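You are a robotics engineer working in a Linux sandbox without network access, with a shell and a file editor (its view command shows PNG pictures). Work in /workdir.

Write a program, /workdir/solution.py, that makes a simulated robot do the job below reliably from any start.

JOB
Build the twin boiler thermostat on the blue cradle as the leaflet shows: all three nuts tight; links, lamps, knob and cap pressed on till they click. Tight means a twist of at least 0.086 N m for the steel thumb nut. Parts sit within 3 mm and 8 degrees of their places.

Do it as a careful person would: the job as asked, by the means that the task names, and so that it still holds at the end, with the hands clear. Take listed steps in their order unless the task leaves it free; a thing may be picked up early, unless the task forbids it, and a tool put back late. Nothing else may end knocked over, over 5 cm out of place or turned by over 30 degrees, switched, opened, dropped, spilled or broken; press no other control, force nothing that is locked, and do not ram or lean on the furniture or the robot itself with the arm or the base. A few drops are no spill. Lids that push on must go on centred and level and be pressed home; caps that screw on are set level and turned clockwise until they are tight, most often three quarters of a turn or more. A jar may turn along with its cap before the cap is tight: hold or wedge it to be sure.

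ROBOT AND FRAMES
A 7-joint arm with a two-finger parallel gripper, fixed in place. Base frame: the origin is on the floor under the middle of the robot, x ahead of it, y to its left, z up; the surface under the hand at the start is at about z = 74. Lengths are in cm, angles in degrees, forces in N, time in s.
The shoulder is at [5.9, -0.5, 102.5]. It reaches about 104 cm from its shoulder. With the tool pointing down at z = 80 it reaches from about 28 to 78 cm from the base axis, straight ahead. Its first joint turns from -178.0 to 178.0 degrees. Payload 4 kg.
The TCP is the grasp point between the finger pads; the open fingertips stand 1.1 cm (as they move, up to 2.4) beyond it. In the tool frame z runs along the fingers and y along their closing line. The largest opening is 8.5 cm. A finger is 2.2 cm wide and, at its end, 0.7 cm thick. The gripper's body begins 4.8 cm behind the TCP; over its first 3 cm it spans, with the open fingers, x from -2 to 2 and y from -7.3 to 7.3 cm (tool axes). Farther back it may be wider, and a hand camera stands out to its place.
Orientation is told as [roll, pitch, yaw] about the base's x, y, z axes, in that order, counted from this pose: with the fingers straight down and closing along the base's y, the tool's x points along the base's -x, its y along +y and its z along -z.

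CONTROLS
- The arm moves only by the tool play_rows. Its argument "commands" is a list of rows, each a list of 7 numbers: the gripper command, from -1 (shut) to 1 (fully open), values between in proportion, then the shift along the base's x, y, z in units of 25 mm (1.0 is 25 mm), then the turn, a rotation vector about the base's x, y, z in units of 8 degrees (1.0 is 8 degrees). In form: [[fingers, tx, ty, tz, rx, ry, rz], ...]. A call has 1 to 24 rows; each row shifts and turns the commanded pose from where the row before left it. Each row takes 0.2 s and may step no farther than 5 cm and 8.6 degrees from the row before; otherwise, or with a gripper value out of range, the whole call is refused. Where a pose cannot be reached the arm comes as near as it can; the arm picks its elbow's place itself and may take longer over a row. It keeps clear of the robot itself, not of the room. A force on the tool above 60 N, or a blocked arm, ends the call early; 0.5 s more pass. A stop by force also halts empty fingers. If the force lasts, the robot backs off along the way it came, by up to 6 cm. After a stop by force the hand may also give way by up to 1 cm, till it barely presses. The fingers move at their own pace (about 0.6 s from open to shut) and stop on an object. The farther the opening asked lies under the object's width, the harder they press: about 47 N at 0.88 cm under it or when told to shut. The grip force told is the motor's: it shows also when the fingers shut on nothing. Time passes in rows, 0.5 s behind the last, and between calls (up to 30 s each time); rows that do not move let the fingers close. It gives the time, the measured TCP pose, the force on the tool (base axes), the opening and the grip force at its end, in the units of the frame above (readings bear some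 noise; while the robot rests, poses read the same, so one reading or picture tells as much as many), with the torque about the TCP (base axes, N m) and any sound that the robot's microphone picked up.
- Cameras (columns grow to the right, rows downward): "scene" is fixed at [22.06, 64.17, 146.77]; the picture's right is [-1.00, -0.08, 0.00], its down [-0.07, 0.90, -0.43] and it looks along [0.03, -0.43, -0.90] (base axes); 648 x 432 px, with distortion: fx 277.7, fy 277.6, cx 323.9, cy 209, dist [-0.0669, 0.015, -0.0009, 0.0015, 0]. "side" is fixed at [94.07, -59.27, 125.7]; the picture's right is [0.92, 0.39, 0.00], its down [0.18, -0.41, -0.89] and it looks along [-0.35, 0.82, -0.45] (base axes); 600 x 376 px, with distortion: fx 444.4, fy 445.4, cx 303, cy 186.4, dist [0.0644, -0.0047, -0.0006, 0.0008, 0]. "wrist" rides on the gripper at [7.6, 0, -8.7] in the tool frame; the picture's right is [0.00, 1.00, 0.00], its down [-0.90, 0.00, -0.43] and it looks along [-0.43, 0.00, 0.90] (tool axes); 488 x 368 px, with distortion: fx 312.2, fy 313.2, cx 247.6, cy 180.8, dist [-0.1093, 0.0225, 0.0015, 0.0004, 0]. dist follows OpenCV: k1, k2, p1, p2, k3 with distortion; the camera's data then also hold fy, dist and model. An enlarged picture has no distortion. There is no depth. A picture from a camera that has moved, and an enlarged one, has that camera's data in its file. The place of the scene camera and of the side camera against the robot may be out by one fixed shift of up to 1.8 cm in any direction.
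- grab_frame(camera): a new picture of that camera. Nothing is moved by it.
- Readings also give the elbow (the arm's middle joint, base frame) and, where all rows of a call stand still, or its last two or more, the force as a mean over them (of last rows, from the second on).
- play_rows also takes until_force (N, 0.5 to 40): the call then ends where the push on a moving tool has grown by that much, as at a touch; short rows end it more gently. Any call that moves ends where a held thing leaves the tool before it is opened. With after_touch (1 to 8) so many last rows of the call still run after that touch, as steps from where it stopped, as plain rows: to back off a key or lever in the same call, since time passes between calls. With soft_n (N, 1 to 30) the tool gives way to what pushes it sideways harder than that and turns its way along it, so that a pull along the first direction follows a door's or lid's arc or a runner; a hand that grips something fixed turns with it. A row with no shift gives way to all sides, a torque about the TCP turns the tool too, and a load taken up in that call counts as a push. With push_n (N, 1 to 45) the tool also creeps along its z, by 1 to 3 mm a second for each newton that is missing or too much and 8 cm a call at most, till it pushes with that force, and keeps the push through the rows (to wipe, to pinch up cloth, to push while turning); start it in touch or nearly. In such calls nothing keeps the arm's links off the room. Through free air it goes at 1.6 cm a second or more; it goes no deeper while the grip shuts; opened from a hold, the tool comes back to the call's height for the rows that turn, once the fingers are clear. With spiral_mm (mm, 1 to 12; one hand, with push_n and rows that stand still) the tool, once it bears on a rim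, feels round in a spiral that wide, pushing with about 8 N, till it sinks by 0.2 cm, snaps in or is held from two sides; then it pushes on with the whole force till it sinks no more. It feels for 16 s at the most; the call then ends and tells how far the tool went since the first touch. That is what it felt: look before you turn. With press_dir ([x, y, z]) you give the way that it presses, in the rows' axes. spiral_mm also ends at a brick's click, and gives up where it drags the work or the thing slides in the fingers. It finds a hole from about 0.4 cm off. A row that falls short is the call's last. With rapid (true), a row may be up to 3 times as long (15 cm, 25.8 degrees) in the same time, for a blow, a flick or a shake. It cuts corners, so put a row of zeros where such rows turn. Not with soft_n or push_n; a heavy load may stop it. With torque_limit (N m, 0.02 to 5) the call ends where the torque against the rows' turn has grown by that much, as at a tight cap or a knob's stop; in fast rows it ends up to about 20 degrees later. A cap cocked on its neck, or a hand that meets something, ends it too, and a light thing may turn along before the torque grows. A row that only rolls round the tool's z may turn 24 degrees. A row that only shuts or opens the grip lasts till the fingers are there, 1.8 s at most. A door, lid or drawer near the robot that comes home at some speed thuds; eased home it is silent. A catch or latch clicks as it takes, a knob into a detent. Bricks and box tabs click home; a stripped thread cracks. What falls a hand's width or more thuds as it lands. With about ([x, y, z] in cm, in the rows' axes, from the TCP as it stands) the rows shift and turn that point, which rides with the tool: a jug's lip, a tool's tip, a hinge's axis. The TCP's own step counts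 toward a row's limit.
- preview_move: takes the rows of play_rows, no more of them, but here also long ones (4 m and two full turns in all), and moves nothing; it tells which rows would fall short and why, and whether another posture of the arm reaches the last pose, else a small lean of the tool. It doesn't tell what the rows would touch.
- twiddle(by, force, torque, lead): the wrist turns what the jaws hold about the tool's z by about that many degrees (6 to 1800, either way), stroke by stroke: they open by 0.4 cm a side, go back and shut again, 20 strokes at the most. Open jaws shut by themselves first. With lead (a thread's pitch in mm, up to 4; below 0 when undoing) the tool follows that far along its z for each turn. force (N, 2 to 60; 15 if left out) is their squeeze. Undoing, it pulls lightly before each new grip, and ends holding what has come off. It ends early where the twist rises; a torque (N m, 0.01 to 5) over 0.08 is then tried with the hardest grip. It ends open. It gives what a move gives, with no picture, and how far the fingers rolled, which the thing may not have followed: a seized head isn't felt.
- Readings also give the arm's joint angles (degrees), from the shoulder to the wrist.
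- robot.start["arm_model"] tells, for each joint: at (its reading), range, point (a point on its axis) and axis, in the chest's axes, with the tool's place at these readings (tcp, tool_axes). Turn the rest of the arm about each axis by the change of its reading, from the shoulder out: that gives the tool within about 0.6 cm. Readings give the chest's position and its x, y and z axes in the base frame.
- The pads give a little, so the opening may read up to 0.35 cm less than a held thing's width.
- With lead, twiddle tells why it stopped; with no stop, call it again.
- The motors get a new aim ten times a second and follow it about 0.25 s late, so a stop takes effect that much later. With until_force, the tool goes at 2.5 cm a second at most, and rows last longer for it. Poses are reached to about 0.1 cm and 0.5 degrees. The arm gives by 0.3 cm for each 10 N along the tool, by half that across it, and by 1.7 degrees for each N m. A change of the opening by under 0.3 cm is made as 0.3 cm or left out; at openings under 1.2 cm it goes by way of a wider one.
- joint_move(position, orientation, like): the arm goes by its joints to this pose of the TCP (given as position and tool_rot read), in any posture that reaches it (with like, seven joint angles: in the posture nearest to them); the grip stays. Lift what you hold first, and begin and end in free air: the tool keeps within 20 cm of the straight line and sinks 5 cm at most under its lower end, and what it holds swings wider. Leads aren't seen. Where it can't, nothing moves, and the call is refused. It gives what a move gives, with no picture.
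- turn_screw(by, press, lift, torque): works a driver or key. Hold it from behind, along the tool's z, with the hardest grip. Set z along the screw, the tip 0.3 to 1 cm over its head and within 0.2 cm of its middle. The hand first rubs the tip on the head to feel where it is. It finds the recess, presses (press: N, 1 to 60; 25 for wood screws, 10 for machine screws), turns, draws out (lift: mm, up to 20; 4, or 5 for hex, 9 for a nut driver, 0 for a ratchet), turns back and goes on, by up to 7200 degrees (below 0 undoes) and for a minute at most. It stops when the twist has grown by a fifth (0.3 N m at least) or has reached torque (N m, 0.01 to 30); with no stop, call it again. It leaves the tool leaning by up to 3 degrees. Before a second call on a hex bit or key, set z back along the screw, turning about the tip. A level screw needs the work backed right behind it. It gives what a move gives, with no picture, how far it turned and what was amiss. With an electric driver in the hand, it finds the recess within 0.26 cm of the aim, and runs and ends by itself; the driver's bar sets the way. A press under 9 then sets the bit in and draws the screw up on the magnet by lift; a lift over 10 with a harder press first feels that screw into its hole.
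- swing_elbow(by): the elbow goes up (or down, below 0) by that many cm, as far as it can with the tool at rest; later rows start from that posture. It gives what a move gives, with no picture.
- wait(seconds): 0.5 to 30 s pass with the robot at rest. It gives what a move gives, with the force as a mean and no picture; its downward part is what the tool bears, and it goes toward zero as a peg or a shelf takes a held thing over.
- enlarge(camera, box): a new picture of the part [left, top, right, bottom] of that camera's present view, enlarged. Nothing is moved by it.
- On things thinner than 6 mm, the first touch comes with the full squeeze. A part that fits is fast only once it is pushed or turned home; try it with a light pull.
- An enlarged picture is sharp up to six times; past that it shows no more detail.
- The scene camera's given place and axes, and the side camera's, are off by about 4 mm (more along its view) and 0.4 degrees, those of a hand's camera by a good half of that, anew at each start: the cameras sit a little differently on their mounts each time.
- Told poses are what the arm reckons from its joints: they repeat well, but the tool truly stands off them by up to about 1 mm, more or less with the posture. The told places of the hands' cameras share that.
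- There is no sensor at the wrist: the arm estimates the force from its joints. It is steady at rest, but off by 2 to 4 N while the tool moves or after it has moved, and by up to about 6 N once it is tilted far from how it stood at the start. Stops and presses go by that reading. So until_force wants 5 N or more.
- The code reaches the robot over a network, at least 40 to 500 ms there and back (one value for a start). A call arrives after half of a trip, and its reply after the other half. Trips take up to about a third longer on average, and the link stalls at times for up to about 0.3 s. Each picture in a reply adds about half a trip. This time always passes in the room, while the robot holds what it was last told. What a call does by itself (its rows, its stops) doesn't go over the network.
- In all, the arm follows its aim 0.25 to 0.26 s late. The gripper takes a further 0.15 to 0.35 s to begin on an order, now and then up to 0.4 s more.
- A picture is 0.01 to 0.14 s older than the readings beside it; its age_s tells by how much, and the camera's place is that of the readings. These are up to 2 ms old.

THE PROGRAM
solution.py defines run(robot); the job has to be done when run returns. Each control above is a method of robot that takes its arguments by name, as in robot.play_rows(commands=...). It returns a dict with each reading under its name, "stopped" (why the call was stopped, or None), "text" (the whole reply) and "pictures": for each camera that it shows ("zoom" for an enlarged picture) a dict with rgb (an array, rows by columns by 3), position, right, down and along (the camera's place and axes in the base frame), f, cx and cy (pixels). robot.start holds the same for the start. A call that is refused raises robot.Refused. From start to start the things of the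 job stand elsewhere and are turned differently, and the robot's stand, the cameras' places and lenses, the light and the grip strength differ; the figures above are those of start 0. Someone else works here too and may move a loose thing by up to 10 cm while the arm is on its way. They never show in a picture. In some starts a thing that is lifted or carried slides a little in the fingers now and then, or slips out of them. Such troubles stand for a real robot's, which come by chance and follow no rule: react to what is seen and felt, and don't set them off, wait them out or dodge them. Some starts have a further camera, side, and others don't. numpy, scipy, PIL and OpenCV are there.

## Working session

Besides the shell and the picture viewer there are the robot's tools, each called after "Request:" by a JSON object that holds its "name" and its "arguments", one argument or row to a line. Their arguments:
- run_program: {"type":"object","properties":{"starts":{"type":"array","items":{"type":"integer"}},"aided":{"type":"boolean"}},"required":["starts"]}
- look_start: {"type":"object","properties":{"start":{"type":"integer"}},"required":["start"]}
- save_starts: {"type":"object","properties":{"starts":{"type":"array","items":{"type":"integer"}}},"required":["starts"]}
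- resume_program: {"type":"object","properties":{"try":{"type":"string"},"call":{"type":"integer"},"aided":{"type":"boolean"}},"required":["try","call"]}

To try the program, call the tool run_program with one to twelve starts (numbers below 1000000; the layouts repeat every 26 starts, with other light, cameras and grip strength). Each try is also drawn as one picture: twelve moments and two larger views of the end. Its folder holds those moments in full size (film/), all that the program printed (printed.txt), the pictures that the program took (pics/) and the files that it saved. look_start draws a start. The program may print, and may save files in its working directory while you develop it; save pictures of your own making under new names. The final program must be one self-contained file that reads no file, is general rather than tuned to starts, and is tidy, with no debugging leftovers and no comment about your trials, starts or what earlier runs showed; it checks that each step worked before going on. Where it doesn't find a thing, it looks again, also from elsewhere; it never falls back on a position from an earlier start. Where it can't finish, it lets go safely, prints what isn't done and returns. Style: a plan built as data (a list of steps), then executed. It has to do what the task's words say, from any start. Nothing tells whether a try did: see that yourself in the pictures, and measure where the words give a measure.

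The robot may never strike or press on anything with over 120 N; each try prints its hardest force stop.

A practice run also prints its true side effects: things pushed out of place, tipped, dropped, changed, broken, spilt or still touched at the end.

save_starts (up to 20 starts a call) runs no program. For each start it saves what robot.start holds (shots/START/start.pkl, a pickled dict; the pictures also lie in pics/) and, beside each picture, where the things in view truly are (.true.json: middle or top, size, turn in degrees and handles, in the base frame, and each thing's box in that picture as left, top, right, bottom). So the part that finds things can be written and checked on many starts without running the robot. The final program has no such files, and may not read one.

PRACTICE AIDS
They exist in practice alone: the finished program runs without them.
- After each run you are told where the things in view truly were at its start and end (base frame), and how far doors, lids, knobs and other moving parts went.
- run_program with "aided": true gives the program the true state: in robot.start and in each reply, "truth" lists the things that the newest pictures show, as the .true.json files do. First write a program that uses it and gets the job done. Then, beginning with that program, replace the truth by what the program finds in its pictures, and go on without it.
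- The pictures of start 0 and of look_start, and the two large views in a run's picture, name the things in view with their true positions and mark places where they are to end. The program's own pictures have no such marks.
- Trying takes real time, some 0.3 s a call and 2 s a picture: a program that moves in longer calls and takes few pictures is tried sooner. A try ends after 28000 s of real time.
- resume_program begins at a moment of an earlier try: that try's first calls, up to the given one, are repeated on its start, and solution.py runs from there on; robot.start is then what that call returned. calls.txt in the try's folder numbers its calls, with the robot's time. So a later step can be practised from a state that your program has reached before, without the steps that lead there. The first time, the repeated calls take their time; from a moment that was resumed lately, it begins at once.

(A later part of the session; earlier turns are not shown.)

```bash
cd /workdir && cat build.sh dev/tail.py sl.sh lg.sh; ls -d */ ; ls runs 2>/dev/null | tail
```

```text
#!/bin/bash
# ./build.sh            -> final solution.py
# ./build.sh "dict(..)" [extra.py] -> with the dev tail
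cd /workdir
cat src/*.py > solution.py
if [ -n "$1" ]; then printf '\n\nDEV = %s\n' "$1" >> solution.py; cat dev/tail.py $2 >> solution.py; fi
python3 -c "import ast;ast.parse(open('solution.py').read())"


# ===== DEV ONLY =====
import pickle, time, sys, traceback
np.set_printoptions(precision=2, suppress=True, linewidth=200)
LOG = open('log.txt', 'w', buffering=1); T0 = time.time(); STATE = dict(calls=0, pic=0, depth=0)
def log(*a): print(' ' * STATE['depth'] + ' '.join(str(x) for x in a), file=LOG)
def rel(A, B): D = inv(A) @ B; return np.r_[D[:3, 3], turn_between(np.eye(4), D)]
class Spy:
    def __init__(s, r): s.r, s.start, s.Refused = r, r.start, r.Refused
    def __getattr__(s, k):
        def f(**a):
            r = getattr(s.r, k)(**a); STATE['calls'] += 1
            if k != 'enlarge':
                o = {x: y for x, y in a.items() if x != 'commands'}
                extra = [l for l in r['text'].split('\n') if l.split(':')[0] not in ('t', 'position', 'tool_rot', 'wrist_force', 'moment', 'width', 'grip_force', 'joint angles', 'elbow', 'chest position', 'chest axes', 'mean force') and not l.startswith('joints allow')]
                log('#%d' % STATE['calls'], k[:4], len(a.get('commands', ())), o or '', 't%.0f' % r['t'], r['position'], 'e', (STATE['b'].arm.aim[:3, 3] - r['position']), 'F', r['wrist_force'], 'w', r['width'], r['grip_force'], 'j3 %.0f' % r['joint angles'][2], ' '.join(extra).replace('the force on the tool changed by as much as was asked', 'TOUCH').replace("; the commanded pose now lies on the row's line, as far along as the tool got", '')[:500])
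            return r
        return f
def _wrap(cls, name):
    f = getattr(cls, name)
    def g(self, *a, **k):
        if name not in ('lower', 'inspect'): log('>', name, *[getattr(x, 'label', None) or x.name for x in a if hasattr(x, 'name') or hasattr(x, 'label')], '(%.0fs)' % (time.time() - T0)); STATE['depth'] += 1
        try: r = f(self, *a, **k)
        except Trouble as e: log('!', name, e); raise
        finally: STATE['depth'] -= 1
        if isinstance(r, (float, bool, np.floating, np.bool_)): log('=', name, round(float(r), 2))
        return r
    setattr(cls, name, g)
for _c in (Lookout, Handler, Builder):
    for _n in list(vars(_c)):
        if _n in ('survey', 'look_round', 'examine', 'make_room', 'rake', 'take', 'bring', 'lower', 'set', 'press', 'screw', 'press_with_tips', 'do', 'inspect', 'withdraw', 'carry'): _wrap(_c, _n)
_fit, _find = fit_pose, find
def fit_pose(shape, T, sights, leeway, others=(), start=None):
    r = _fit(shape, T, sights, leeway, others, start)
    name = next((k for k, v in SHAPES.items() if v is shape), None)
    for s in sights if not STATE.get('quiet') and name and len(sights) <= 2 and STATE['b'].built and not STATE.get('stock') else ():
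        STATE['pic'] += 1
        im = (255 * (s.rgb[..., ::-1] / 255.) ** (1 / 1.4)).astype(np.uint8).copy()
        for u, v in outline(shape, r.pose, s, others).pixels.round().astype(int): im[v, u:u + 2] = (255, 255, 0)
        cv2.putText(im, '%d %s q%.2f s%.2f' % (STATE['pic'], name, r.quality, r.support), (3, 14), 0, .5, (0, 255, 255))
        cv2.imwrite('f%03d.jpg' % STATE['pic'], im)
        if DEV.get('keep'): pickle.dump(dict(name=name, T=T, pose=r.pose, rgb=s.rgb, f=s.f, cx=s.centre[0], cy=s.centre[1], camera=s.camera, tool=s.cover[0][1], width=STATE['b'].arm.width, cast=STATE['b'].eye.cast, leeway=tuple(leeway), others=[(next(k for k, v in SHAPES.items() if v is a), b) for a, b in others]), open('f%03d.pkl' % STATE['pic'], 'wb'))
        m = apply(T, shape.middle)
        log('f%03d' % STATE['pic'], name, 'q%.2f s%.2f v%.2f' % (r.quality, r.support, r.shown), np.r_[(apply(r.pose, shape.middle) - m) @ leeway.axes, turn_between(T, r.pose) @ leeway.axes])
    return r
def find(name, sights, things, *a, **k):
    STATE['quiet'] = True
    try: M = _find(name, sights, things, *a, **k)
    finally: STATE['quiet'] = False
    log('find', name, a[:1], [round(f.quality, 2) for f in M[:3]], *((apply(M[0].pose, SHAPES[name].middle), M[0].pose[2, :3]) if M else ()))
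    return M
def save(b, tag):
    pickle.dump(dict(calls=STATE['calls'], things=[dict(vars(t), kind=None, shape=None) for t in b.things], built={k: b.things.index(t) for k, t in b.built.items()}, aim=b.arm.aim, opening=b.arm.opening,
                     eye={k: v for k, v in vars(b.eye).items() if k != 'arm'}, reply={k: v for k, v in b.arm.reply.items() if k != 'pictures'}), open('state_%s.pkl' % tag, 'wb'))
    log('STATE', tag, 'call', STATE['calls'])
_stock = Lookout.take_stock
def take_stock(self, sights):
    STATE['stock'] = True; before = list(self.things)
    if DEV.get('keep') and self.things: pickle.dump(dict(sights=[dict(rgb=s.rgb, f=s.f, cx=s.centre[0], cy=s.centre[1], camera=s.camera, tool=s.cover[0][1], width=8.5, cast=self.eye.cast) for s in sights], things=[(t.name, t.pose, t.built_in) for t in self.things]), open('stock%03d.pkl' % STATE['calls'], 'wb'))
    _stock(self, sights); STATE['stock'] = False
    log('stock: dropped', [t.name for t in before if t not in self.things], 'missing', [k for k, v in KINDS.items() if sum(t.name == k for t in self.things) < v.count])
Lookout.take_stock = take_stock
_do, _init, _run = Builder.do, Builder.__init__, run
class Stop(BaseException): pass
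def do(self, step, *a):
    k = PLAN.index(step)
    if k < DEV.get('first', 0) or k not in DEV.get('only', range(99)): return
    if STATE.get('saved') != k and not self.hold and self.built: save(self, k); STATE['saved'] = k
    if k >= DEV.get('stop', 99): raise Stop()
    return _do(self, step, *a)
def init(self, robot):
    STATE['b'] = self
    if 'state' in DEV:
        S = pickle.load(open(DEV['state'], 'rb')); robot.start = dict(S['reply'], pictures={'wrist': S['eye']['lens']}); STATE['calls'] = S['calls']
    _init(self, robot)
    if 'state' in DEV:
        vars(self.eye).update(S['eye']); self.arm.aim, self.arm.opening = S['aim'], S['opening']
        for d in S['things']:
            t = Thing(d['name'], d['pose']); vars(t).update({k: v for k, v in d.items() if v is not None}); self.things.append(t)
        self.built = {k: self.things[i] for k, i in S['built'].items()}
Builder.do, Builder.__init__ = do, init
def run(robot):
    try: _run(Spy(robot))
    except Stop: pass
    except Exception: log(traceback.format_exc()); print(traceback.format_exc()[-400:])
    if 'extra' in globals(): extra(STATE['b'])
    print('real %.0f s, calls %d' % (time.time() - T0, STATE['calls']))
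#!/bin/bash
# sl.sh RUN FROMSTATE TOSTATE [all] : short log between two steps
F='^ *#[0-9]* play [0-9]*  t\|^ *> \(carry\|take\|bring\)\|^ *! \(carry\|take\|bring\)'; [ -n "$4" ] && F='^ *> \(carry\|bring\)\|^ *! \(carry\|take\|bring\)'
W=400 /workdir/lg.sh $1 | awk "/^ *STATE $2 /,/^ *STATE $3 /" | grep -v "$F" | sed "s/^ *//; s/ e \[[^]]*\]//; s/stopped in row//; s/{'until_force': \([0-9]*\)}/uf\1/; s/{'push_n'[^}]*}/SPIRAL/; s/{'by'[^}]*}//; s/the tool went since the first touch//; s/{'position'[^}]*}//; s/; the commanded pose.*//; s/  */ /g" | cut -c1-${W:-170}
#!/bin/bash
# lg.sh RUN [from [to]] : the log without tracebacks
grep -v '^  File\|^ *[~^][~^]*$' $(ls -d /workdir/runs/$1* | head -1)/log.txt | sed -n "${2:-1},${3:-\$}p" | cut -c1-${W:-230}
dev/
pics/
runs/
shots/
src/
start0/
018_start2
018_start6
019_start2
020_start2
021_start2
021_start6
022_start1
022_start13
022_start2
022_start6
```

```bash
cd /workdir && cat src/a_geometry.py src/b1_parts.py
```

```text
import functools
import itertools
from collections import namedtuple

import cv2
import numpy as np
from scipy.spatial import ConvexHull
from scipy.spatial.transform import Rotation

# ---------------------------------------------------------------------------------------------
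# Poses (4 x 4 matrices, cm) and shapes (unions of convex solids)
# ---------------------------------------------------------------------------------------------
X, Y, Z = np.eye(3)


def unit(v):
    v = np.asarray(v, float)
    return v / np.maximum(np.linalg.norm(v, axis=-1, keepdims=True), 1e-12)


def norm(v):
    return float(np.linalg.norm(v))


def pose(rot=None, at=(0, 0, 0)):
    T = np.eye(4)
    T[:3, 3] = at
    if rot is not None:
        T[:3, :3] = rot
    return T


def shift(x=0.0, y=0.0, z=0.0):
    return pose(at=(x, y, z))


def turn(axis, degrees):
    return pose(cv2.Rodrigues(unit(axis) * np.radians(degrees))[0])


def inv(T):
    return pose(T[:3, :3].T, -T[:3, :3].T @ T[:3, 3])


def apply(T, points):
    """Points moved by one pose, or by each of many."""
    if T.ndim == 2:
        return np.asarray(points) @ T[:3, :3].T + T[:3, 3]
    return points @ T[..., :3, :3].swapaxes(-1, -2) + T[..., None, :3, 3]


def moved(T, by):
    return pose(T[:3, :3], T[:3, 3] + by)


def distance(A, B):
    return norm(A[:3, 3] - B[:3, 3])


def turn_between(A, B):
    """The rotation vector (degrees, outer axes) that takes A's orientation to B's."""
    return Rotation.from_matrix(B[:3, :3] @ A[:3, :3].T).as_rotvec(degrees=True)


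def stepped(T, steps, axes, pivot):
    """T after each step: a shift along the axes and a rotation vector about them, through the pivot."""
    steps = np.atleast_2d(steps)
    R = Rotation.from_rotvec(steps[:, 3:] @ axes.T, degrees=True).as_matrix()
    poses = np.tile(np.eye(4), (len(steps), 1, 1))
    poses[:, :3, :3] = R @ T[:3, :3]
    poses[:, :3, 3] = R @ (T[:3, 3] - pivot) + pivot + steps[:, :3] @ axes.T
    return poses


def spun(T, rotvec, about):
    """T turned by a rotation vector (degrees, outer axes) about a point."""
    R = cv2.Rodrigues(np.radians(np.asarray(rotvec, float)))[0]
    return pose(R @ T[:3, :3], R @ (T[:3, 3] - about) + about)


def swing(a, b):
    """The smallest rotation vector (degrees) that takes direction a to direction b."""
    axis = np.cross(a, b)
    if norm(axis) < 1e-6 and np.dot(a, b) < 0:
        axis = np.cross(a, X if abs(a[0]) < 0.9 else Y)
    return unit(axis) * angle(a, b)


def angle(a, b):
    return float(np.degrees(np.arccos(np.clip(np.dot(unit(a), unit(b)), -1, 1))))


def heading(v):
    return float(np.degrees(np.arctan2(v[1], v[0])))


def wrap(degrees, period=360.0):
    return (degrees + period / 2) % period - period / 2


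class Solid:
    """A convex solid lofted through rings of points, each counter-clockwise about the loft.

    A bevelled solid has a core, whose edges run along the middle of the bevels.
    """

    def __init__(self, colour, rings, core=None):
        self.colour, self.core = colour, core
        self.rings = rings = np.asarray(rings, float)
        after = np.roll(rings, -1, axis=1)
        sides = unit(np.cross((after - rings)[:-1] + (after - rings)[1:],
                              np.diff(rings + after, axis=0)))
        cap = np.broadcast_to(unit(np.cross(rings[0], after[0]).sum(0)), rings[:1].shape)
        faces = np.concatenate([-cap, sides, cap])
        self.edges = np.concatenate([
            np.stack([rings, after, faces[:-1], faces[1:]], 2).reshape(-1, 4, 3),
            np.stack([rings[:-1], rings[1:], np.roll(sides, 1, axis=1), sides], 2).reshape(-1, 4, 3)])
        self.points = rings.reshape(-1, 3)
        normals = np.concatenate([-cap[0, :1], cap[0, :1], sides.reshape(-1, 3)])
        self.planes = np.c_[normals, (normals @ self.points.T).max(1)]

    def placed(self, T):
        return Solid(self.colour, apply(T, self.rings), self.core and self.core.placed(T))


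def block(colour, xs, ys, zs, bevel=0.0):
    """A box; a single number stands for a range that is symmetric about zero."""
    (x0, x1), (y0, y1), (z0, z1) = [sorted(r) if np.ndim(r) else (-r, r) for r in (xs, ys, zs)]

    def ring(z, inset, cut=0.0):
        a, b, c, d = x0 + inset, x1 - inset, y0 + inset, y1 - inset
        if not cut:
            return [(a, c, z), (b, c, z), (b, d, z), (a, d, z)]
        return [(a + cut, c, z), (b - cut, c, z), (b, c + cut, z), (b, d - cut, z),
                (b - cut, d, z), (a + cut, d, z), (a, d - cut, z), (a, c + cut, z)]

    core = Solid(colour, [ring(z0 + bevel / 2, bevel / 2), ring(z1 - bevel / 2, bevel / 2)])
    if not bevel:
        return core
    return Solid(colour, [ring(z0, bevel, 0.002), ring(z0 + bevel, 0, bevel),
                          ring(z1 - bevel, 0, bevel), ring(z1, bevel, 0.002)], core)


def circle(radius, z, at=(0, 0), sides=20, phase=0.0):
    """A round outline, or with 12 sides or fewer a polygon with its corners on that radius."""
    t = np.arange(sides) * 2 * np.pi / sides + np.radians(phase)
    if sides > 12:
        radius = radius * (1 + (np.pi / sides) ** 2 / 3)
    return np.c_[at[0] + radius * np.cos(t), at[1] + radius * np.sin(t), np.full(sides, z)]


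def rod(colour, profile, at=(0, 0), sides=20, phase=0.0):
    """A solid of revolution about z from (radius, z) pairs."""
    return Solid(colour, [circle(r, z, at, sides, phase) for r, z in profile])


def mark(outline, normal=Z):
    """The edges of a hole or a print on a face."""
    outline = np.asarray(outline, float)
    normals = np.broadcast_to(np.asarray(normal, float), outline.shape)
    return np.stack([outline, np.roll(outline, -1, axis=0), normals, normals], 1)


class Shape:
    """Solids, with the edges that a camera can see and the planes that bound them."""

    def __init__(self, solids, marks=(), faint=()):
        self.solids = list(solids) + list(faint)
        groups = [(s.edges, 1.0, 0.0 if s.core else 1.0) for s in solids]
        groups += [(s.core.edges, 0.0, 0.3) for s in solids if s.core] + [(m, 0.0, 1.0) for m in marks]
        self.edges = np.concatenate([g[0] for g in groups])
        self.rim_weight, self.face_weight = (
            np.concatenate([np.full(len(g[0]), g[k]) for g in groups]) for k in (1, 2))
        bend = (self.edges[:, 2] * self.edges[:, 3]).sum(1)
        self.face_weight[(bend > np.cos(np.radians(52))) & (self.rim_weight > 0)] = 0
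        self.planes = np.concatenate([s.planes for s in self.solids]).astype(np.float32)
        self.first_plane = np.cumsum([0] + [len(s.planes) for s in self.solids[:-1]])
        self.points = np.concatenate([s.points for s in self.solids])
        self.low, self.high = self.points.min(0), self.points.max(0)
        self.middle = (self.low + self.high) / 2
        self.radius = np.linalg.norm(self.points - self.middle, axis=1).max()

    def skin(self):
        """Points spread over the outer surface, with their normals and colours."""
        hulls = [ConvexHull(s.points) for s in self.solids]
        corners = np.concatenate([h.points[h.simplices] for h in hulls])
        normals = np.concatenate([h.equations[:, :3] for h in hulls])
        colours = np.concatenate([[s.colour] * len(h.simplices) for s, h in zip(self.solids, hulls)])
        areas = np.linalg.norm(np.cross(corners[:, 1] - corners[:, 0], corners[:, 2] - corners[:, 0]), axis=1)
        for colour in set(colours):
            areas[colours == colour] /= np.sqrt(areas[colours == colour].sum())
        dice = np.random.default_rng(0)
        k = dice.choice(len(areas), 1200, p=areas / areas.sum())
        points = np.einsum("nc,nci->ni", dice.dirichlet([1, 1, 1], len(k)), corners[k])
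        outer = self.distance(points + 0.01 * normals[k]) > 0
        return points[outer], normals[k][outer], colours[k][outer]

    def wire(self):
        """Points along all edges, close enough together to show where the shape meets another."""
        a, b = self.edges[:, 0], self.edges[:, 1]
        counts = (np.linalg.norm(b - a, axis=1) / 0.3).astype(int) + 1
        points = np.concatenate([np.linspace(p, q, n + 1) for p, q, n in zip(a, b, counts)])
        return points[np.unique((points / 0.15).round(), axis=0, return_index=True)[1]]

    def hides(self, T, points, eye, skin=0.02):
        """Which points are hidden from the eye by this shape at pose T."""
        back = inv(T)
        points, eye = apply(back, points), apply(back, eye)
        rays = eye - points
        share = np.clip(((self.middle - points) * rays).sum(1) / (rays * rays).sum(1), 0, 1)
        near = np.linalg.norm(points + share[:, None] * rays - self.middle, axis=1) < self.radius
        hidden = np.zeros(len(points), bool)
        if near.any():
            room = self.planes[:, 3:] - skin - self.planes[:, :3] @ points[near].T.astype(np.float32)
            rate = self.planes[:, :3] @ rays[near].T.astype(np.float32)
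            cross = room / np.where(rate == 0, 1e-9, rate)
            enter = np.maximum.reduceat(np.where(rate < 0, cross, 0), self.first_plane)
            leave = np.minimum.reduceat(np.where(rate >= 0, cross, 1), self.first_plane)
            hidden[near] = (np.maximum(enter, 0) < np.minimum(leave, 1)).any(0)
        return hidden

    def distance(self, points):
        """The distance of points (own frame) from the surface; near corners it comes out less."""
        beyond = self.planes[:, :3] @ points.T.astype(np.float32) - self.planes[:, 3:]
        return np.maximum.reduceat(beyond, self.first_plane).min(0)


def gap(one, other, far=1.0):
    """The room between two (shape, pose) pairs, up to far."""
    if norm(apply(one[1], one[0].middle) - apply(other[1], other[0].middle)) < one[0].radius + other[0].radius + far:
        for (a, A), (b, B) in ((one, other), (other, one)):
            T = inv(B) @ A
            corners = apply(T, a.points)
            if (corners.min(0) > b.high + far).any() or (corners.max(0) < b.low - far).any():
                break
            points = apply(T, a.wire)
            points = points[((points > b.low - far) & (points < b.high + far)).all(1)]
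            far = min(far, b.distance(points).min()) if len(points) else far
    return float(far)


def spaced(points, apart, most):
    """The indices of the first points that lie that far apart."""
    kept, free = [], np.ones(len(points), bool)
    while free.any() and len(kept) < most:
        kept.append(int(free.argmax()))
        free &= np.linalg.norm(points - points[kept[-1]], axis=1) > apart
    return kept
# ---------------------------------------------------------------------------------------------
# The things on the bench and the hand. x runs along the cradle, z up from a thing's seat.
# ---------------------------------------------------------------------------------------------
TABLE = 74.0
BOTH = (-1, 1)
CORNERS = list(itertools.product(BOTH, BOTH))


def loft(colour, sections):
    """A solid through rectangles, given with rising z as (z, x range, y range)."""
    return Solid(colour, [block(colour, xs, ys, (z, z + 1)).rings[0] for z, xs, ys in sections])


def fingertip(opening):
    """How far the fingertips stand beyond the TCP."""
    return np.sqrt(5.75 ** 2 - (opening / 2 - 0.57) ** 2) - 3.37


def pads(opening):
    tip = fingertip(opening)
    arc = [(0.61 + 0.49 * np.cos(a), tip - 0.49 + 0.49 * np.sin(a)) for a in np.radians(range(0, 91, 30))]
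    face = [(-1.1, tip - 3.75)] + [(-x, z) for x, z in arc] + arc[::-1] + [(1.1, tip - 3.75)]
    pad = Solid("dark", [[(x, opening / 2 + y, z) for x, z in face] for y in (0.02, 0.68)])
    return [pad, pad.placed(turn(Z, 180))]


def fingers(opening):
    """The fingers behind their pads, and the palm."""
    tip, gap = fingertip(opening), opening / 2
    crank = np.radians(33.3) - np.arcsin((gap - 0.57) / 5.75)
    knee, knee_z = 3.76 + 3.17 * np.cos(crank), 3.17 * np.sin(crank) - 8.39
    finger = [loft("black", [(tip - 4.9, 1.1, (gap + 0.2, gap + 3.1)), (tip - 0.65, 0.75, (gap + 0.6, gap + 1.3))]),
              loft("black", [(-9.5, 1.95, (0.7, knee - 0.5)), (knee_z, 1.95, (0.7, knee)),
                             (tip - 3.9, 1.45, (gap + 0.15, gap + 2.7))])]
    palm = loft("black", [(-10.4, 1.95, 4.2), (-7.2, 1.95, 4.2), (-4.85, 1.9, 1.8)])
    return finger + [s.placed(turn(Z, 180)) for s in finger] + [palm]


WRIST = [rod("black", [(4.5, -35), (4.5, -14), (4.0, -10.2)], sides=10),
         block("black", (-5.4, -2.9), 1.7, (-12.3, -8.4)), block("white", (0, 8), 4.6, (-17.2, -13.4)),
         loft("black", [(-13.0, (3, 8), 1.0), (-10.3, (6.2, 10.0), 2.4), (-8.2, (7.7, 8.9), 2.4)])]


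@functools.lru_cache(maxsize=None)
def hand_shape(opening, with_pads=True, with_wrist=True):
    return Shape(fingers(opening) + pads(opening) * with_pads + WRIST * with_wrist)


def cradle_shape():
    solids = [block("blue", 12.02, 4.04, (0, 0.8), 0.12)]
    for s in BOTH:
        solids += [block("blue", (8.0 * s, 9.25 * s), 3.0, (0.7, 5.48)),
                   block("white", (6.68 * s, 10.87 * s), 3.55, (5.43, 6.2))]
    for s, t in CORNERS:
        solids += [block("black", (10.3 * s, 10.86 * s), (1.57 * t, 3.56 * t), (6.18, 6.88)),
                   block("black", (8.94 * s, 10.4 * s), (2.98 * t, 3.56 * t), (6.18, 6.88))]
    return Shape(solids)


def rack_shape():
    walls = [block("wood", (x - 0.5, x + 0.5), 2.885, (0.4, 5.1)) for x in (-13.9, 0, 13.9)]
    holes = [(-12, 0.51), (-8, 0.51), (-3.6, 0.66), (0.8, 0.66), (5.8, 0.36), (11.6, 0.36)]
    return Shape([block("wood", 14.4, 2.885, (5.0, 6.18)), block("wood", 14.76, 3.55, (0, 0.5))],
                 [mark(circle(r, 6.18, (x, 0))) for x, r in holes], walls)


def tray_shape():
    return Shape([block("red", 14.43, 9.93, (0, 0.4))]
                 + [block("red", 14.43, (9.08 * s, 9.93 * s), (0.3, 1.35)) for s in BOTH]
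                 + [block("red", (13.6 * s, 14.43 * s), 9.93, (0.3, 1.35)) for s in BOTH])


def leaflet_shape():
    return Shape([block("white", 20.9, (0, 0.3), (0, 30.0)).placed(turn(X, -30)),
                  block("white", 20.9, (0.2, 19.0), (0, 0.2))])


def stud(x, radius, shoulder, top):
    return [rod("steel", [(radius, 0.9), (radius, shoulder)], (x, 0), 16),
            rod("steel", [(0.247, shoulder - 0.1), (0.247, top - 0.148), (0.153, top)], (x, 0), 16)]


def plate_shape():
    low = [block("dark", (x * s - 0.12, x * s + 0.12), 1.5, (0.9, 2.2)) for x in (1.03, 4.77) for s in BOTH]
    for s, t in CORNERS:
        low += [block("dark", (6.54 * s, 8.54 * s), (1.35 * t, 2.11 * t), (0.9, 1.48)),
                block("dark", (8.835 * s, 9.635 * s), (1.24 * t, 1.86 * t), (0.9, 2.4))]
    return Shape([block("dark", 10.17, 2.888, (0, 0.972))] + stud(0, 0.357, 4.4, 6.105)
                 + stud(-5.71, 0.4, 6.2, 7.4) + stud(5.71, 0.4, 6.2, 7.4),
                 [mark(circle(0.683, 0.972, (2.9 * s, 0))) for s in BOTH], low)


def sleeve_shape():
    return Shape([rod("brass", [(0.5, 0), (0.59, 0.12), (0.59, 5.3)]),
                  rod("brass", [(0.993, 5.2), (0.993, 6.04), (0.948, 6.08)], sides=6)],
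                 [mark(circle(0.507, 6.08, sides=6))])


def gland_shape():
    round_parts = [rod("black", [(0.534, -0.666), (0.688, -0.52), (0.688, 0)]),
                   rod("black", [(1.163, 0), (1.163, 0.952)], sides=6, phase=30),
                   rod("black", [(0.895, 0.5), (0.895, 1.642), (0.743, 1.932), (0.38, 2.052)])]
    level = shift(z=1) @ turn(Y, 90)
    return Shape([block("black", 0.145, 1.493, (0, 2.0), 0.05)] + [s.placed(level) for s in round_parts],
                 [mark(apply(level, circle(0.38, 2.052, sides=14)), X)])


def terminal_shape():
    pins = [rod("brass", [(0.2, 1.0), (0.2, 2.49), (0.11, 2.6)], (0, 0.7 * s), 14) for s in BOTH]
    ports = [mark(apply(shift(0.708 * s, y, 0.99) @ turn(Y, 90), circle(0.25, 0, sides=14)), s * X)
             for s in BOTH for y in (-1.1, 0, 1.1)]
    return Shape([block("white", 0.708, 1.806, (0, 1.8), 0.1)] + pins,
                 ports + [mark(circle(0.186, 1.8, (0, 1.5 * s), 14)) for s in BOTH])


def thermostat_shape(colour, stem):
    return Shape([block(colour, 1.7, 2.1, (0, 2.2), 0.11), block("steel", 1.5, 2.15, (2.2, 2.6), 0.04),
                  rod("copper", [(0.18, -4.95), (0.295, -4.8), (0.295, 0.1)], sides=16)] + stem)


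def hood_shape():
    holes = [(-8.2, 0.51), (-5.7, 0.29), (-2.9, 0.38), (2.9, 0.568), (5.7, 0.29), (8.2, 0.51)]
    label = [(-3.9, -2.9, 1.7), (3.9, -2.9, 1.7), (3.9, -2.9, 3.87), (-3.9, -2.9, 3.87)]
    rings = [rod(colour, [(1.14, 5.58), (1.14, 5.602)], (x, 0)) for colour, x in (("green", -8.2), ("red", 8.2))]
    return Shape([block("white", 10.2, 2.9, (0, 5.6))] + rings,
                 [mark(circle(r, 5.602, (x, 0))) for x, r in holes] + [mark(label, -Y)])


def lamp_shape(colour):
    return Shape([rod(colour, [(0.747, 0.33), (0.747, 1.19), (0.502, 1.44)]), rod("steel", [(0.75, 0), (0.75, 0.33)]),
                  rod("black", [(0.385, -1.07), (0.486, -0.97), (0.486, 0.1)])], [mark(circle(0.502, 1.44))])


def link_shape():
    seams = [mark([(0.54 * s, -1.3, 0.913), (0.54 * s, 1.3, 0.913)], s * X)[:1] for s in BOTH]
    return Shape([loft("orange", [(0, 0.54, 1.3), (1.47, 0.54, 1.3), (1.53, 0.48, 1.24)])], seams)


SHAPES = {
    "cradle": cradle_shape(), "rack": rack_shape(), "tray": tray_shape(), "leaflet": leaflet_shape(),
    "plate": plate_shape(), "sleeve": sleeve_shape(), "gland": gland_shape(), "terminal": terminal_shape(),
    "link": link_shape(),
    "control": thermostat_shape("pink", [rod("brass", [(0.5, 2), (0.5, 3.42), (0.44, 3.48)]),
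                                         rod("brass", [(0.3, 2), (0.3, 5.93), (0.2, 6.05)], sides=16)]),
    "limiter": thermostat_shape("cream", [rod("steel", [(0.5, 2), (0.5, 5.4), (0.44, 5.46)]),
                                          rod("red", [(0.224, 5), (0.224, 5.93)], sides=14)]),
    "bar": Shape([block("brown", 4.4, 1.0, (0, 0.79))],
                 [mark(circle(r, z, (x, 0)), s * Z) for x, r in ((-2.9, 0.574), (0, 0.293), (2.9, 0.574))
                  for z, s in ((0, -1), (0.79, 1))]),
    "nut": Shape([rod("steel", [(0.71, 0), (0.765, 0.06), (0.765, 0.98)])],
                 [mark(circle(0.28, 0.98, sides=14)), mark(circle(0.28, 0, sides=14), -Z)]),
    "hood": hood_shape(), "green lamp": lamp_shape("green"), "red lamp": lamp_shape("red"),
    "knob": Shape([rod("navy", [(1.8, 0), (1.8, 0.247)], sides=28), rod("navy", [(1.19, 0.1), (1.19, 1.77), (1.0, 1.93)]),
                   rod("white", [(0.805, 1.91), (0.805, 1.932)])]),
    "cap": Shape([rod("black", [(0.887, 0), (0.887, 1.66), (0.678, 1.88)])], [mark(circle(0.678, 1.88))]),
}
```

```bash
cd /workdir && cat src/b2_kinds.py src/c1_vision.py
```

```text
# A pinch closes along an axis of the thing, at that width, on a face or a line. The face is the
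# ranges of x, y and z that the pads may touch. Without an axis it closes from any side.
Pinch = namedtuple("Pinch", "axis width face")


def pinch(axis, width, xs=0.0, ys=0.0, zs=0.0):
    return Pinch(axis, width, np.array([r if np.ndim(r) else (-r, r) for r in (xs, ys, zs)], float))


def thermostat_pinches(stem):
    return [pinch(Y, 4.25, xs=1.5, zs=(0.2, 2.6)), pinch(X, 3.4, ys=1.9, zs=(0.2, 2.1)), stem]


# The fold is how often a thing looks the same in a turn about its z; a round thing has 0.
# Decks are the heights on it at which other things may lie. A dial is round, but keeps its turn.
# A reversible thing is the same upside down.
Kind = namedtuple("Kind", "count fold pinches decks dial reversible", defaults=[(), (), False, False])
KINDS = {
    "cradle": Kind(1, 2, decks=[0.8, 6.2]), "tray": Kind(1, 2, decks=[0.4]), "rack": Kind(1, 1, decks=[6.18]),
    "leaflet": Kind(1, 1),
    "hood": Kind(1, 1, [pinch(Y, 5.8, xs=10, zs=(0, 5.6))], [5.6]),
    "plate": Kind(1, 2, [pinch(Y, 5.78, xs=10, zs=(0, 0.97))], [0.97]),
    "control": Kind(1, 2, thermostat_pinches(pinch(None, 0.6, zs=(3.5, 5.9)))),
    "limiter": Kind(1, 2, thermostat_pinches(pinch(None, 1.0, zs=(2.6, 5.4)))),
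    "bar": Kind(1, 2, [pinch(Y, 2.0, xs=4.4, zs=(0, 0.79))], reversible=True),
    "sleeve": Kind(2, 6, [pinch(Y, 1.72, xs=0.5, zs=(5.2, 6.05)), pinch(None, 1.18, zs=(0.2, 5.2))]),
    "knob": Kind(1, 0, [pinch(None, 2.38, zs=(0.25, 1.77)), pinch(None, 3.6, zs=(0, 0.25))], dial=True),
    "link": Kind(2, 2, [pinch(Y, 2.6, xs=0.55, zs=(0, 1.47)), pinch(X, 1.11, ys=1.3, zs=(0, 1.47))]),
    "terminal": Kind(2, 2, [pinch(Y, 3.61, xs=0.6, zs=(0.1, 1.7)), pinch(X, 1.42, ys=1.7, zs=(0.1, 1.7))]),
    "gland": Kind(2, 1, [pinch(Y, 2.98, xs=0.15, zs=(0, 2.0)), pinch(X, 2.7, (0.7, 0.7), 0.4, (0.6, 1.4))],
                  reversible=True),
    "green lamp": Kind(1, 0, [pinch(None, 1.49, zs=(0.1, 1.19))]),
    "red lamp": Kind(1, 0, [pinch(None, 1.49, zs=(0.1, 1.19))]),
    "cap": Kind(1, 0, [pinch(None, 1.77, zs=(0, 1.66))]),
    "nut": Kind(3, 0, [pinch(None, 1.58, zs=(0.04, 0.94))], reversible=True),
}
RACK_HOLES = {"green lamp": [(-12, 6.18)], "red lamp": [(-8, 6.18)], "sleeve": [(-3.6, 0.98), (0.8, 0.98)],
              "control": [(5.8, 6.18), (11.6, 6.18)], "limiter": [(5.8, 6.18), (11.6, 6.18)]}


class Thing:
    def __init__(self, name, at):
        self.name, self.kind, self.shape, self.pose = name, KINDS[name], SHAPES[name], at
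        self.built_in, self.examined, self.shunned, self.put_down = False, False, [], []

    @property
    def middle(self):
        return apply(self.pose, self.shape.middle)


def bodies(things, without=()):
    return [(thing.shape, thing.pose) for thing in things if thing not in without]


def inland(points, things):
    """How far points lie inside the outline of all that stands on the bench."""
    corners = cv2.convexHull(np.vstack([apply(t.pose, t.shape.points)[:, :2] for t in things]).astype(np.float32))
    return np.array([cv2.pointPolygonTest(corners, (float(x), float(y)), True) for x, y, _ in points])


@functools.lru_cache(maxsize=None)
def mass_centre(name):
    solids = SHAPES[name].solids
    return np.average([s.points.mean(0) for s in solids], 0, [ConvexHull(s.points).volume for s in solids])


Rest = namedtuple("Rest", "pose steadiness")


def same_side_up(name, A, B):
    fold = KINDS[name].fold or 72
    return max(apply(turn(Z, 360 * k / fold), A[2, :3]) @ B[2, :3] for k in range(fold)) > 0.985


@functools.lru_cache(maxsize=None)
def rests(name):
    """The ways a thing lies on a level top, each with the angle by which it must lean to fall."""
    kind, hull, centre = KINDS[name], ConvexHull(SHAPES[name].points), mass_centre(name)
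    found = []
    for plane in sorted(hull.equations, key=lambda plane: plane[2]):
        up = -plane[:3]
        T = shift(z=-plane[3]) @ spun(np.eye(4), swing(up, Z), np.zeros(3))
        if any(same_side_up(name, T, rest.pose) for rest in found):
            continue
        points, (x, y, z) = apply(T, hull.points), apply(T, centre)
        foot = points[points[:, 2] < 0.03, :2].astype(np.float32)
        steadiness = np.degrees(np.arctan2(cv2.pointPolygonTest(cv2.convexHull(foot), (x, y), True), z))
        if steadiness > 5 and (up[2] > -0.1 or not kind.reversible):
            found.append(Rest(T if kind.fold else like(name, T, T), steadiness))
    return found if kind.pinches else found[:1]


@functools.lru_cache(maxsize=None)
def twins(name):
    """The turns about its z that make no difference to a thing."""
    count = 1 if KINDS[name].dial else KINDS[name].fold or 24
    return np.array([turn(Z, 360 * k / count) for k in range(count)])


def like(name, T, model):
    """Of the poses that look like T, the one that is turned most like the model.

    A round thing that lies on its side has its y level.
    """
    if KINDS[name].reversible and T[2, 2] < -0.2:
        T = T @ shift(z=SHAPES[name].high[2]) @ turn(X, 180)
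    fold, x = KINDS[name].fold, T[:3, :3].T @ model[:3, :2]
    spin = heading([x[0, 0] + x[1, 1], x[1, 0] - x[0, 1]] if fold or abs(T[2, 2]) > 0.7 else T[2, :2])
    return T @ turn(Z, spin - wrap(spin, 360 / fold) if fold else spin)


def lowest(shape, T):
    return apply(T, shape.points)[:, 2].min()


def levelled(name, T, things):
    """T laid exactly as the thing rests, if it nearly lies so on the bench or on another thing."""
    shape = SHAPES[name]
    middle = apply(T, shape.middle)
    ups = [apply(turn(Z, a), up) for up in [Z] + [rest.pose[2, :3] for rest in rests(name)]
           for a in np.arange(0, 360, 360 / (KINDS[name].fold or 360))]
    up = T[:3, :3] @ max(ups, key=lambda up: up @ T[2, :3])
    flat = spun(T, swing(up, Z), middle)
    for dock in (t.pose @ shift(x, 0, z) for t in things if t.name == "rack" for x, z in RACK_HOLES.get(name, ())):
        if distance(dock, T) < 1 and T[2, 2] > 0.997:
            return moved(flat, (dock[2, 3] - flat[2, 3]) * Z)
    levels = [TABLE] + [t.pose[2, 3] + z for t in things for z in t.kind.decks
                        if (np.abs(apply(inv(t.pose), middle)) < t.shape.high)[:2].all()]
    drops = [z - level for level in levels for z in (lowest(shape, flat), flat[2, 3])[:1 + (flat[2, 2] > 0.999)]]
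    drop = min(drops, key=abs)
    return moved(flat, -drop * Z) if abs(drop) < 0.5 and angle(up, Z) < 2 + 3 / shape.radius else None
# ---------------------------------------------------------------------------------------------
# Pictures, and fitting shapes to their edges
# ---------------------------------------------------------------------------------------------
# A colour runs from a pale to a deep tint, each the logarithm of red and of blue over green,
# and has a range of log brightness.
COLOURS = {
    "bench": ((-0.1, -0.17), (-0.25, -0.3), 3.7, 5.2), "blue": ((-0.15, 0.15), (-0.55, 0.45), 3.5, 5.1),
    "navy": ((-0.03, 0.27), (-0.55, 0.8), 3.7, 5.3), "red": ((0.6, -0.14), (1.4, -0.35), 3.9, 5.1),
    "wood": ((0.25, -0.36), (0.38, -0.6), 3.8, 5.3), "white": ((0, 0), (0.05, -0.05), 4.7, 5.6),
    "steel": ((0, 0), (0.1, -0.03), 4.3, 5.6), "dark": ((-0.02, -0.02), (0.02, 0), 3.5, 4.9),
    "black": ((0.03, -0.03), (0.35, -0.08), 2.5, 4.2), "brass": ((0.06, -0.45), (0.2, -1.2), 3.6, 5.4),
    "copper": ((0.25, -0.33), (0.5, -0.6), 3.9, 5.2), "pink": ((0.28, 0.03), (0.58, 0.12), 4.1, 5.3),
    "cream": ((0.04, -0.17), (0.1, -0.3), 4.5, 5.5), "brown": ((0.22, -0.18), (0.55, -0.38), 3.9, 5.0),
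    "orange": ((0.48, -0.52), (0.85, -1.2), 4.0, 5.2), "green": ((-0.45, -0.38), (-1.1, -0.8), 4.3, 5.4),
}
USUAL_BENCH = (-0.17, -0.26)


def tones(rgb):
    red, green, blue = np.moveaxis(np.log(rgb + np.float32(8)), -1, 0)
    return np.stack([red - green, blue - green, (red + green + blue) / 3], -1)


def colour_cast(rgb):
    """How far the bench's green is off its usual tone."""
    pixels = tones(rgb).reshape(-1, 3)
    off = pixels[pixels[:, 2] > 4.2, :2] - USUAL_BENCH
    near = np.linalg.norm(off, axis=1) < 0.15
    return np.median(off[near], axis=0) if near.sum() > 1000 else np.zeros(2)


class Sight:
    """A picture without distortion, with the pose of its camera (right, down, along)."""

    def __init__(self, picture, camera, cover=(), cast=(0, 0)):
        self.rgb = picture["rgb"]
        self.tones = tones(cv2.GaussianBlur(self.rgb.astype(np.float32), (0, 0), 0.7)) - np.float32([*cast, 0])
        self.f, self.centre = picture["f"], np.array([picture["cx"], picture["cy"]])
        self.size = np.array(self.rgb.shape[1::-1])
        self.camera, self.cover = camera, list(cover)
        self.matrix = np.array([[self.f, 0, picture["cx"]], [0, self.f, picture["cy"]], [0, 0, 1]]) @ inv(camera)[:3]
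        self.layers = {}
        self.open = np.ones(self.rgb.shape[:2], bool)
        for shape, T in self.cover:
            self.open &= ~grown(silhouette(self, shape.solids, T), 3)
        self.unexplained = self.open.astype(np.float32)

    @property
    def eye(self):
        return self.camera[:3, 3]

    def depth(self, points):
        return (np.asarray(points) - self.eye) @ self.camera[:3, 2]

    def project(self, points):
        points = np.asarray(points)
        if not points.size:
            return points[..., :2]
        return cv2.perspectiveTransform(points.reshape(1, -1, 3), self.matrix).reshape(*points.shape[:-1], 2)

    def shows(self, points, border=2):
        pixels = self.project(points)
        return ((pixels >= border) & (pixels < self.size - 1 - border)).all(-1)

    def rays(self, pixels):
        flat = (np.asarray(pixels, float) - self.centre) / self.f
        return np.concatenate([flat, np.ones_like(flat[..., :1])], -1) @ self.camera[:3, :3].T

    def on_level(self, pixels, z):
        rays = self.rays(pixels)
        return self.eye + rays * ((z - self.eye[2]) / np.minimum(rays[..., 2], -1e-3))[..., None]

    def likeness(self, colour):
        """How like that colour each pixel is, from 0 to 1."""
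        if colour not in self.layers:
            pale, deep, darkest, brightest = map(np.float32, COLOURS[colour])
            tint, light = self.tones[..., :2] - pale, self.tones[..., 2]
            nearest = (tint @ (deep - pale) / norm(deep - pale) ** 2).clip(0, 1)[..., None] * (deep - pale)
            slack = 0.04 + 0.09 * np.linalg.norm(pale + nearest, axis=-1)
            misfit = ((tint - nearest) ** 2).sum(-1) / slack ** 2 + ((light - light.clip(darkest, brightest)) / 0.15) ** 2
            glare = (light > 5.35) * (colour in ("brass", "copper", "cream"))
            if colour == "black":
                glare = (light < 4.9) & ((self.tones[..., :2] ** 2).sum(-1) < 0.01)
            self.layers[colour] = np.maximum(1 / (1 + (misfit / 3) ** 3), 0.55 * glare).astype(np.float32)
        return self.layers[colour]

    def read(self, layer, points):
        """A layer's values where rows of points show; zero outside the picture."""
        return cv2.remap(layer, self.project(points.astype(np.float32)), None, cv2.INTER_LINEAR)

    def evidence(self, colour):
        """What speaks for (above 0) or against something new of that colour at each pixel."""
        return self.unexplained * (self.likeness(colour) - np.float32(0.35))

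    def gradients(self, level):
        """Colour gradients as (cos, sin) of the doubled angle times the squared strength."""
        if level not in self.layers:
            image = self.rgb.astype(np.float32)
            for _ in range(level):
                image = cv2.pyrDown(image)
            image = cv2.GaussianBlur(image, (0, 0), 0.6 if level else 1.0)
            scale = 1 / np.sqrt(cv2.GaussianBlur(image, (0, 0), 4) + 15)
            gx, gy = (cv2.Scharr(image, -1, *d) * scale / 32 for d in ((1, 0), (0, 1)))
            self.layers[level] = np.dstack([(gx * gx - gy * gy).sum(2), 2 * (gx * gy).sum(2)])
        return self.layers[level]

    def edge_strength(self, pixels, normals, level):
        """The strength (0 to 1) of an edge across each normal, at rows of pixels, one for each normal."""
        found = cv2.remap(self.gradients(level), (pixels / 2 ** level).astype(np.float32), None, cv2.INTER_LINEAR)
        nx, ny = normals.T.astype(np.float32)
        across = found[..., 0] * (nx * nx - ny * ny) + found[..., 1] * (2 * nx * ny)
        strength = np.sqrt(np.maximum(2 * across - np.hypot(found[..., 0], found[..., 1]), 0))
        return strength / (strength + 0.35)

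    def nearest_edges(self, pixels, normals, width, level):
        """The offset (pixels) along each normal of the likeliest edge, and its strength."""
        steps = np.arange(-int(2 * width) - 1, int(2 * width) + 2)
        line = self.edge_strength(pixels + 2 ** level * steps[:, None, None] * normals, normals, level).T
        left, mid, right, steps = line[:, :-2], line[:, 1:-1], line[:, 2:], steps[1:-1]
        worth = np.where((mid >= left) & (mid > right), mid * np.exp(-0.5 * (steps / width) ** 2), 0)
        rows, best = np.arange(len(mid)), worth.argmax(1)
        left, mid, right = left[rows, best], mid[rows, best], right[rows, best]
        fine = np.clip(0.5 * (left - right) / np.minimum(left - 2 * mid + right, -1e-6), -0.5, 0.5)
        return (steps[best] + fine) * 2 ** level, np.where(worth[rows, best] > 0, mid, 0)


def unhidden(points, sight, others):
    seen = sight.shows(points)
    for shape, T in list(others) + sight.cover:
        if seen.any():
            seen[seen] = ~shape.hides(T, points[seen], sight.eye)
    return seen


Outline = namedtuple("Outline", "points pixels normals slopes weight")


def outline(shape, T, sight, others=(), count=500):
    """Points on the visible edges; slopes tell how a point's shift moves it along its normal."""
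    a, b, n1, n2 = shape.edges.transpose(1, 0, 2)
    to_eye = apply(inv(T), sight.eye) - a
    front1, front2 = (n1 * to_eye).sum(1) > 0, (n2 * to_eye).sum(1) > 0
    weight = np.where(front1 != front2, shape.rim_weight, shape.face_weight * front1)
    edge = np.flatnonzero(weight)
    a, b = apply(T, a[edge]), apply(T, b[edge])
    span = sight.project(b) - sight.project(a)
    length = np.minimum(np.linalg.norm(span, axis=1), 3000)
    ends = np.cumsum(length)
    marks = np.arange(1.0, ends[-1], np.clip(ends[-1] / (2 * count), 2.5, 12))
    k = np.searchsorted(ends, marks)
    share = 1 - (ends[k] - marks) / length[k]
    points = a[k] + share[:, None] * (b - a)[k]
    seen = unhidden(points, sight, [(shape, T)] + list(others))
    k, points = k[seen], points[seen]
    pixels, normals = sight.project(points), unit(span[k]) @ [[0, 1], [-1, 0]]
    slopes = np.c_[sight.f * normals, -(normals * (pixels - sight.centre)).sum(1)]
    slopes = slopes @ sight.camera[:3, :3].T / sight.depth(points)[:, None]
    return Outline(points, pixels, normals, slopes, weight[edge[k]])


def surface(shape, T, sight, others=()):
    """Points (own frame) spread over what shows of a shape, and their colours; also the share that shows."""
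    points, normals, colours = shape.skin
    facing = (unit(apply(inv(T), sight.eye) - points) * normals).sum(1) * (0.7 + 0.3 * normals @ T[2, :3])
    facing = facing > np.arange(len(points)) % 10 / 10 + 0.05
    points, colours = points[facing], colours[facing]
    seen = unhidden(apply(T, points), sight, [(shape, T)] + list(others))
    return points[seen], colours[seen], seen.mean()


def colour_match(sight, points, colours):
    """The sum of the likenesses, for each row of points."""
    return sum(sight.read(sight.likeness(c), points[:, colours == c]).sum(1) for c in set(colours))


# How far a pose may be off: shifts (cm) along the axes, then turns (degrees) about them.
Leeway = namedtuple("Leeway", "sigma axes", defaults=[np.eye(3)])
Fit = namedtuple("Fit", "pose quality support shown")


def search_pose(shape, T, sights, leeway, others=(), rounds=5):
    """Finds the pose roughly, by drawing poses and narrowing in on those that match best."""
    dice, sigma, pivot = np.random.default_rng(1), np.array(leeway.sigma, float), apply(T, shape.middle)
    mean, spread = np.zeros(6), np.eye(6)
    for _ in range(rounds):
        now = stepped(T, mean * sigma, leeway.axes, pivot)[0]
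        views = [(s, outline(shape, now, s, others, 150), *surface(shape, now, s, others)[:2]) for s in sights]
        views = [view for view in views if len(view[1].points) > 5 and len(view[2]) > 5]
        if not views:
            break
        for _ in range(2):
            draws = dice.multivariate_normal(mean, spread, 200)
            poses = stepped(T, draws * sigma, leeway.axes, pivot)
            edges, colour = 0, 0
            for sight, rim, points, colours in views:
                pixels = sight.project(apply(poses @ inv(now), rim.points))
                blur = min(np.median(pixels.std(0)) / 2, np.ptp(rim.pixels, axis=0).min() / 12)
                level = int(np.log2(np.clip(blur, 1, 8)))
                edges += sight.edge_strength(pixels, rim.normals, level) @ rim.weight
                colour += colour_match(sight, apply(poses, points), colours)
            worth = (edges / sum(v[1].weight.sum() for v in views) + colour / sum(len(v[2]) for v in views)
                     - 0.004 * (draws ** 2).sum(1))
            best = draws[np.argsort(-worth)[:20]]
            spread = 0.7 * (best - mean).T @ (best - mean) / len(best) + 0.15 * spread
            mean = best.mean(0)
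    return stepped(T, mean * sigma, leeway.axes, pivot)[0]


def fit_pose(shape, T, sights, leeway, others=(), start=None):
    """Settles the pose on the nearest edges, within the leeway about T; it may start from elsewhere.

    The shape may show a little larger or smaller than it is, which makes a seventh unknown.
    """
    pivot, prior = apply(T, shape.middle), np.diag(1 / np.r_[leeway.sigma, 0.02 / shape.radius] ** 2)
    now = T if start is None else start
    for width in (4, 3, 2, 2, 1.5):
        rows = []
        middle = apply(now, shape.middle)
        for sight in sights:
            rim = outline(shape, now, sight, others)
            if len(rim.points) > 5:
                scale = sight.f / sight.depth(middle)
                level = int(width * scale > 150)
                offsets, strength = sight.nearest_edges(rim.pixels, rim.normals, width, level)
                blur = np.hypot(0.3 * width * 2 ** level, 0.008 * scale)
                arms = rim.points - middle
                slopes = np.c_[rim.slopes @ leeway.axes, np.radians(np.cross(arms, rim.slopes)) @ leeway.axes,
                               (arms * rim.slopes).sum(1)]
                rows.append(np.c_[slopes / blur, offsets / blur, strength, rim.weight])
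        if not rows:
            return Fit(T, 0.0, 0.0, 0.0)
        slopes, (offsets, strength, weight) = np.vstack(rows)[:, :7], np.vstack(rows)[:, 7:].T
        gone = np.r_[(middle - pivot) @ leeway.axes, turn_between(T, now) @ leeway.axes, 0]
        trust = strength ** 2 * weight * min(1, 60 / weight.sum())
        step = np.zeros(7)
        for _ in range(5):
            weighted = slopes.T * trust / (1 + ((offsets - slopes @ step) / 1.5) ** 2) ** 2
            step = np.linalg.solve(weighted @ slopes + prior, weighted @ offsets - prior @ gone)
        now = stepped(now, step[:6], leeway.axes, middle)[0]
    support = weight @ (np.minimum(strength / 0.5, 1) / (1 + ((offsets - slopes @ step) / 2) ** 4)) / weight.sum()
    faces = [(s, *surface(shape, now, s, others)) for s in sights]
    colour = sum(np.sum(colour_match(s, apply(now, p)[None], c)) for s, p, c, _ in faces)
    colour /= max(sum(len(face[1]) for face in faces), 1)
    return Fit(now, float(np.sqrt(support * colour)), support, max(face[3] for face in faces))


def find_pose(shape, T, sights, leeway, others=()):
    return fit_pose(shape, T, sights, leeway, others, search_pose(shape, T, sights, leeway, others))


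def camera_error(shots):
    """The hand camera's true pose in its told frame, from where pictures show the open pads."""
    sights = [Sight(picture, inv(tool) @ camera_pose(picture)) for picture, tool in shots]
    seen = find_pose(Shape(pads(OPEN)), np.eye(4), sights, Leeway([0.25, 0.25, 0.3, 0.1, 0.03, 0.15]))
    return inv(sights[0].camera) @ inv(seen.pose) @ sights[0].camera
```

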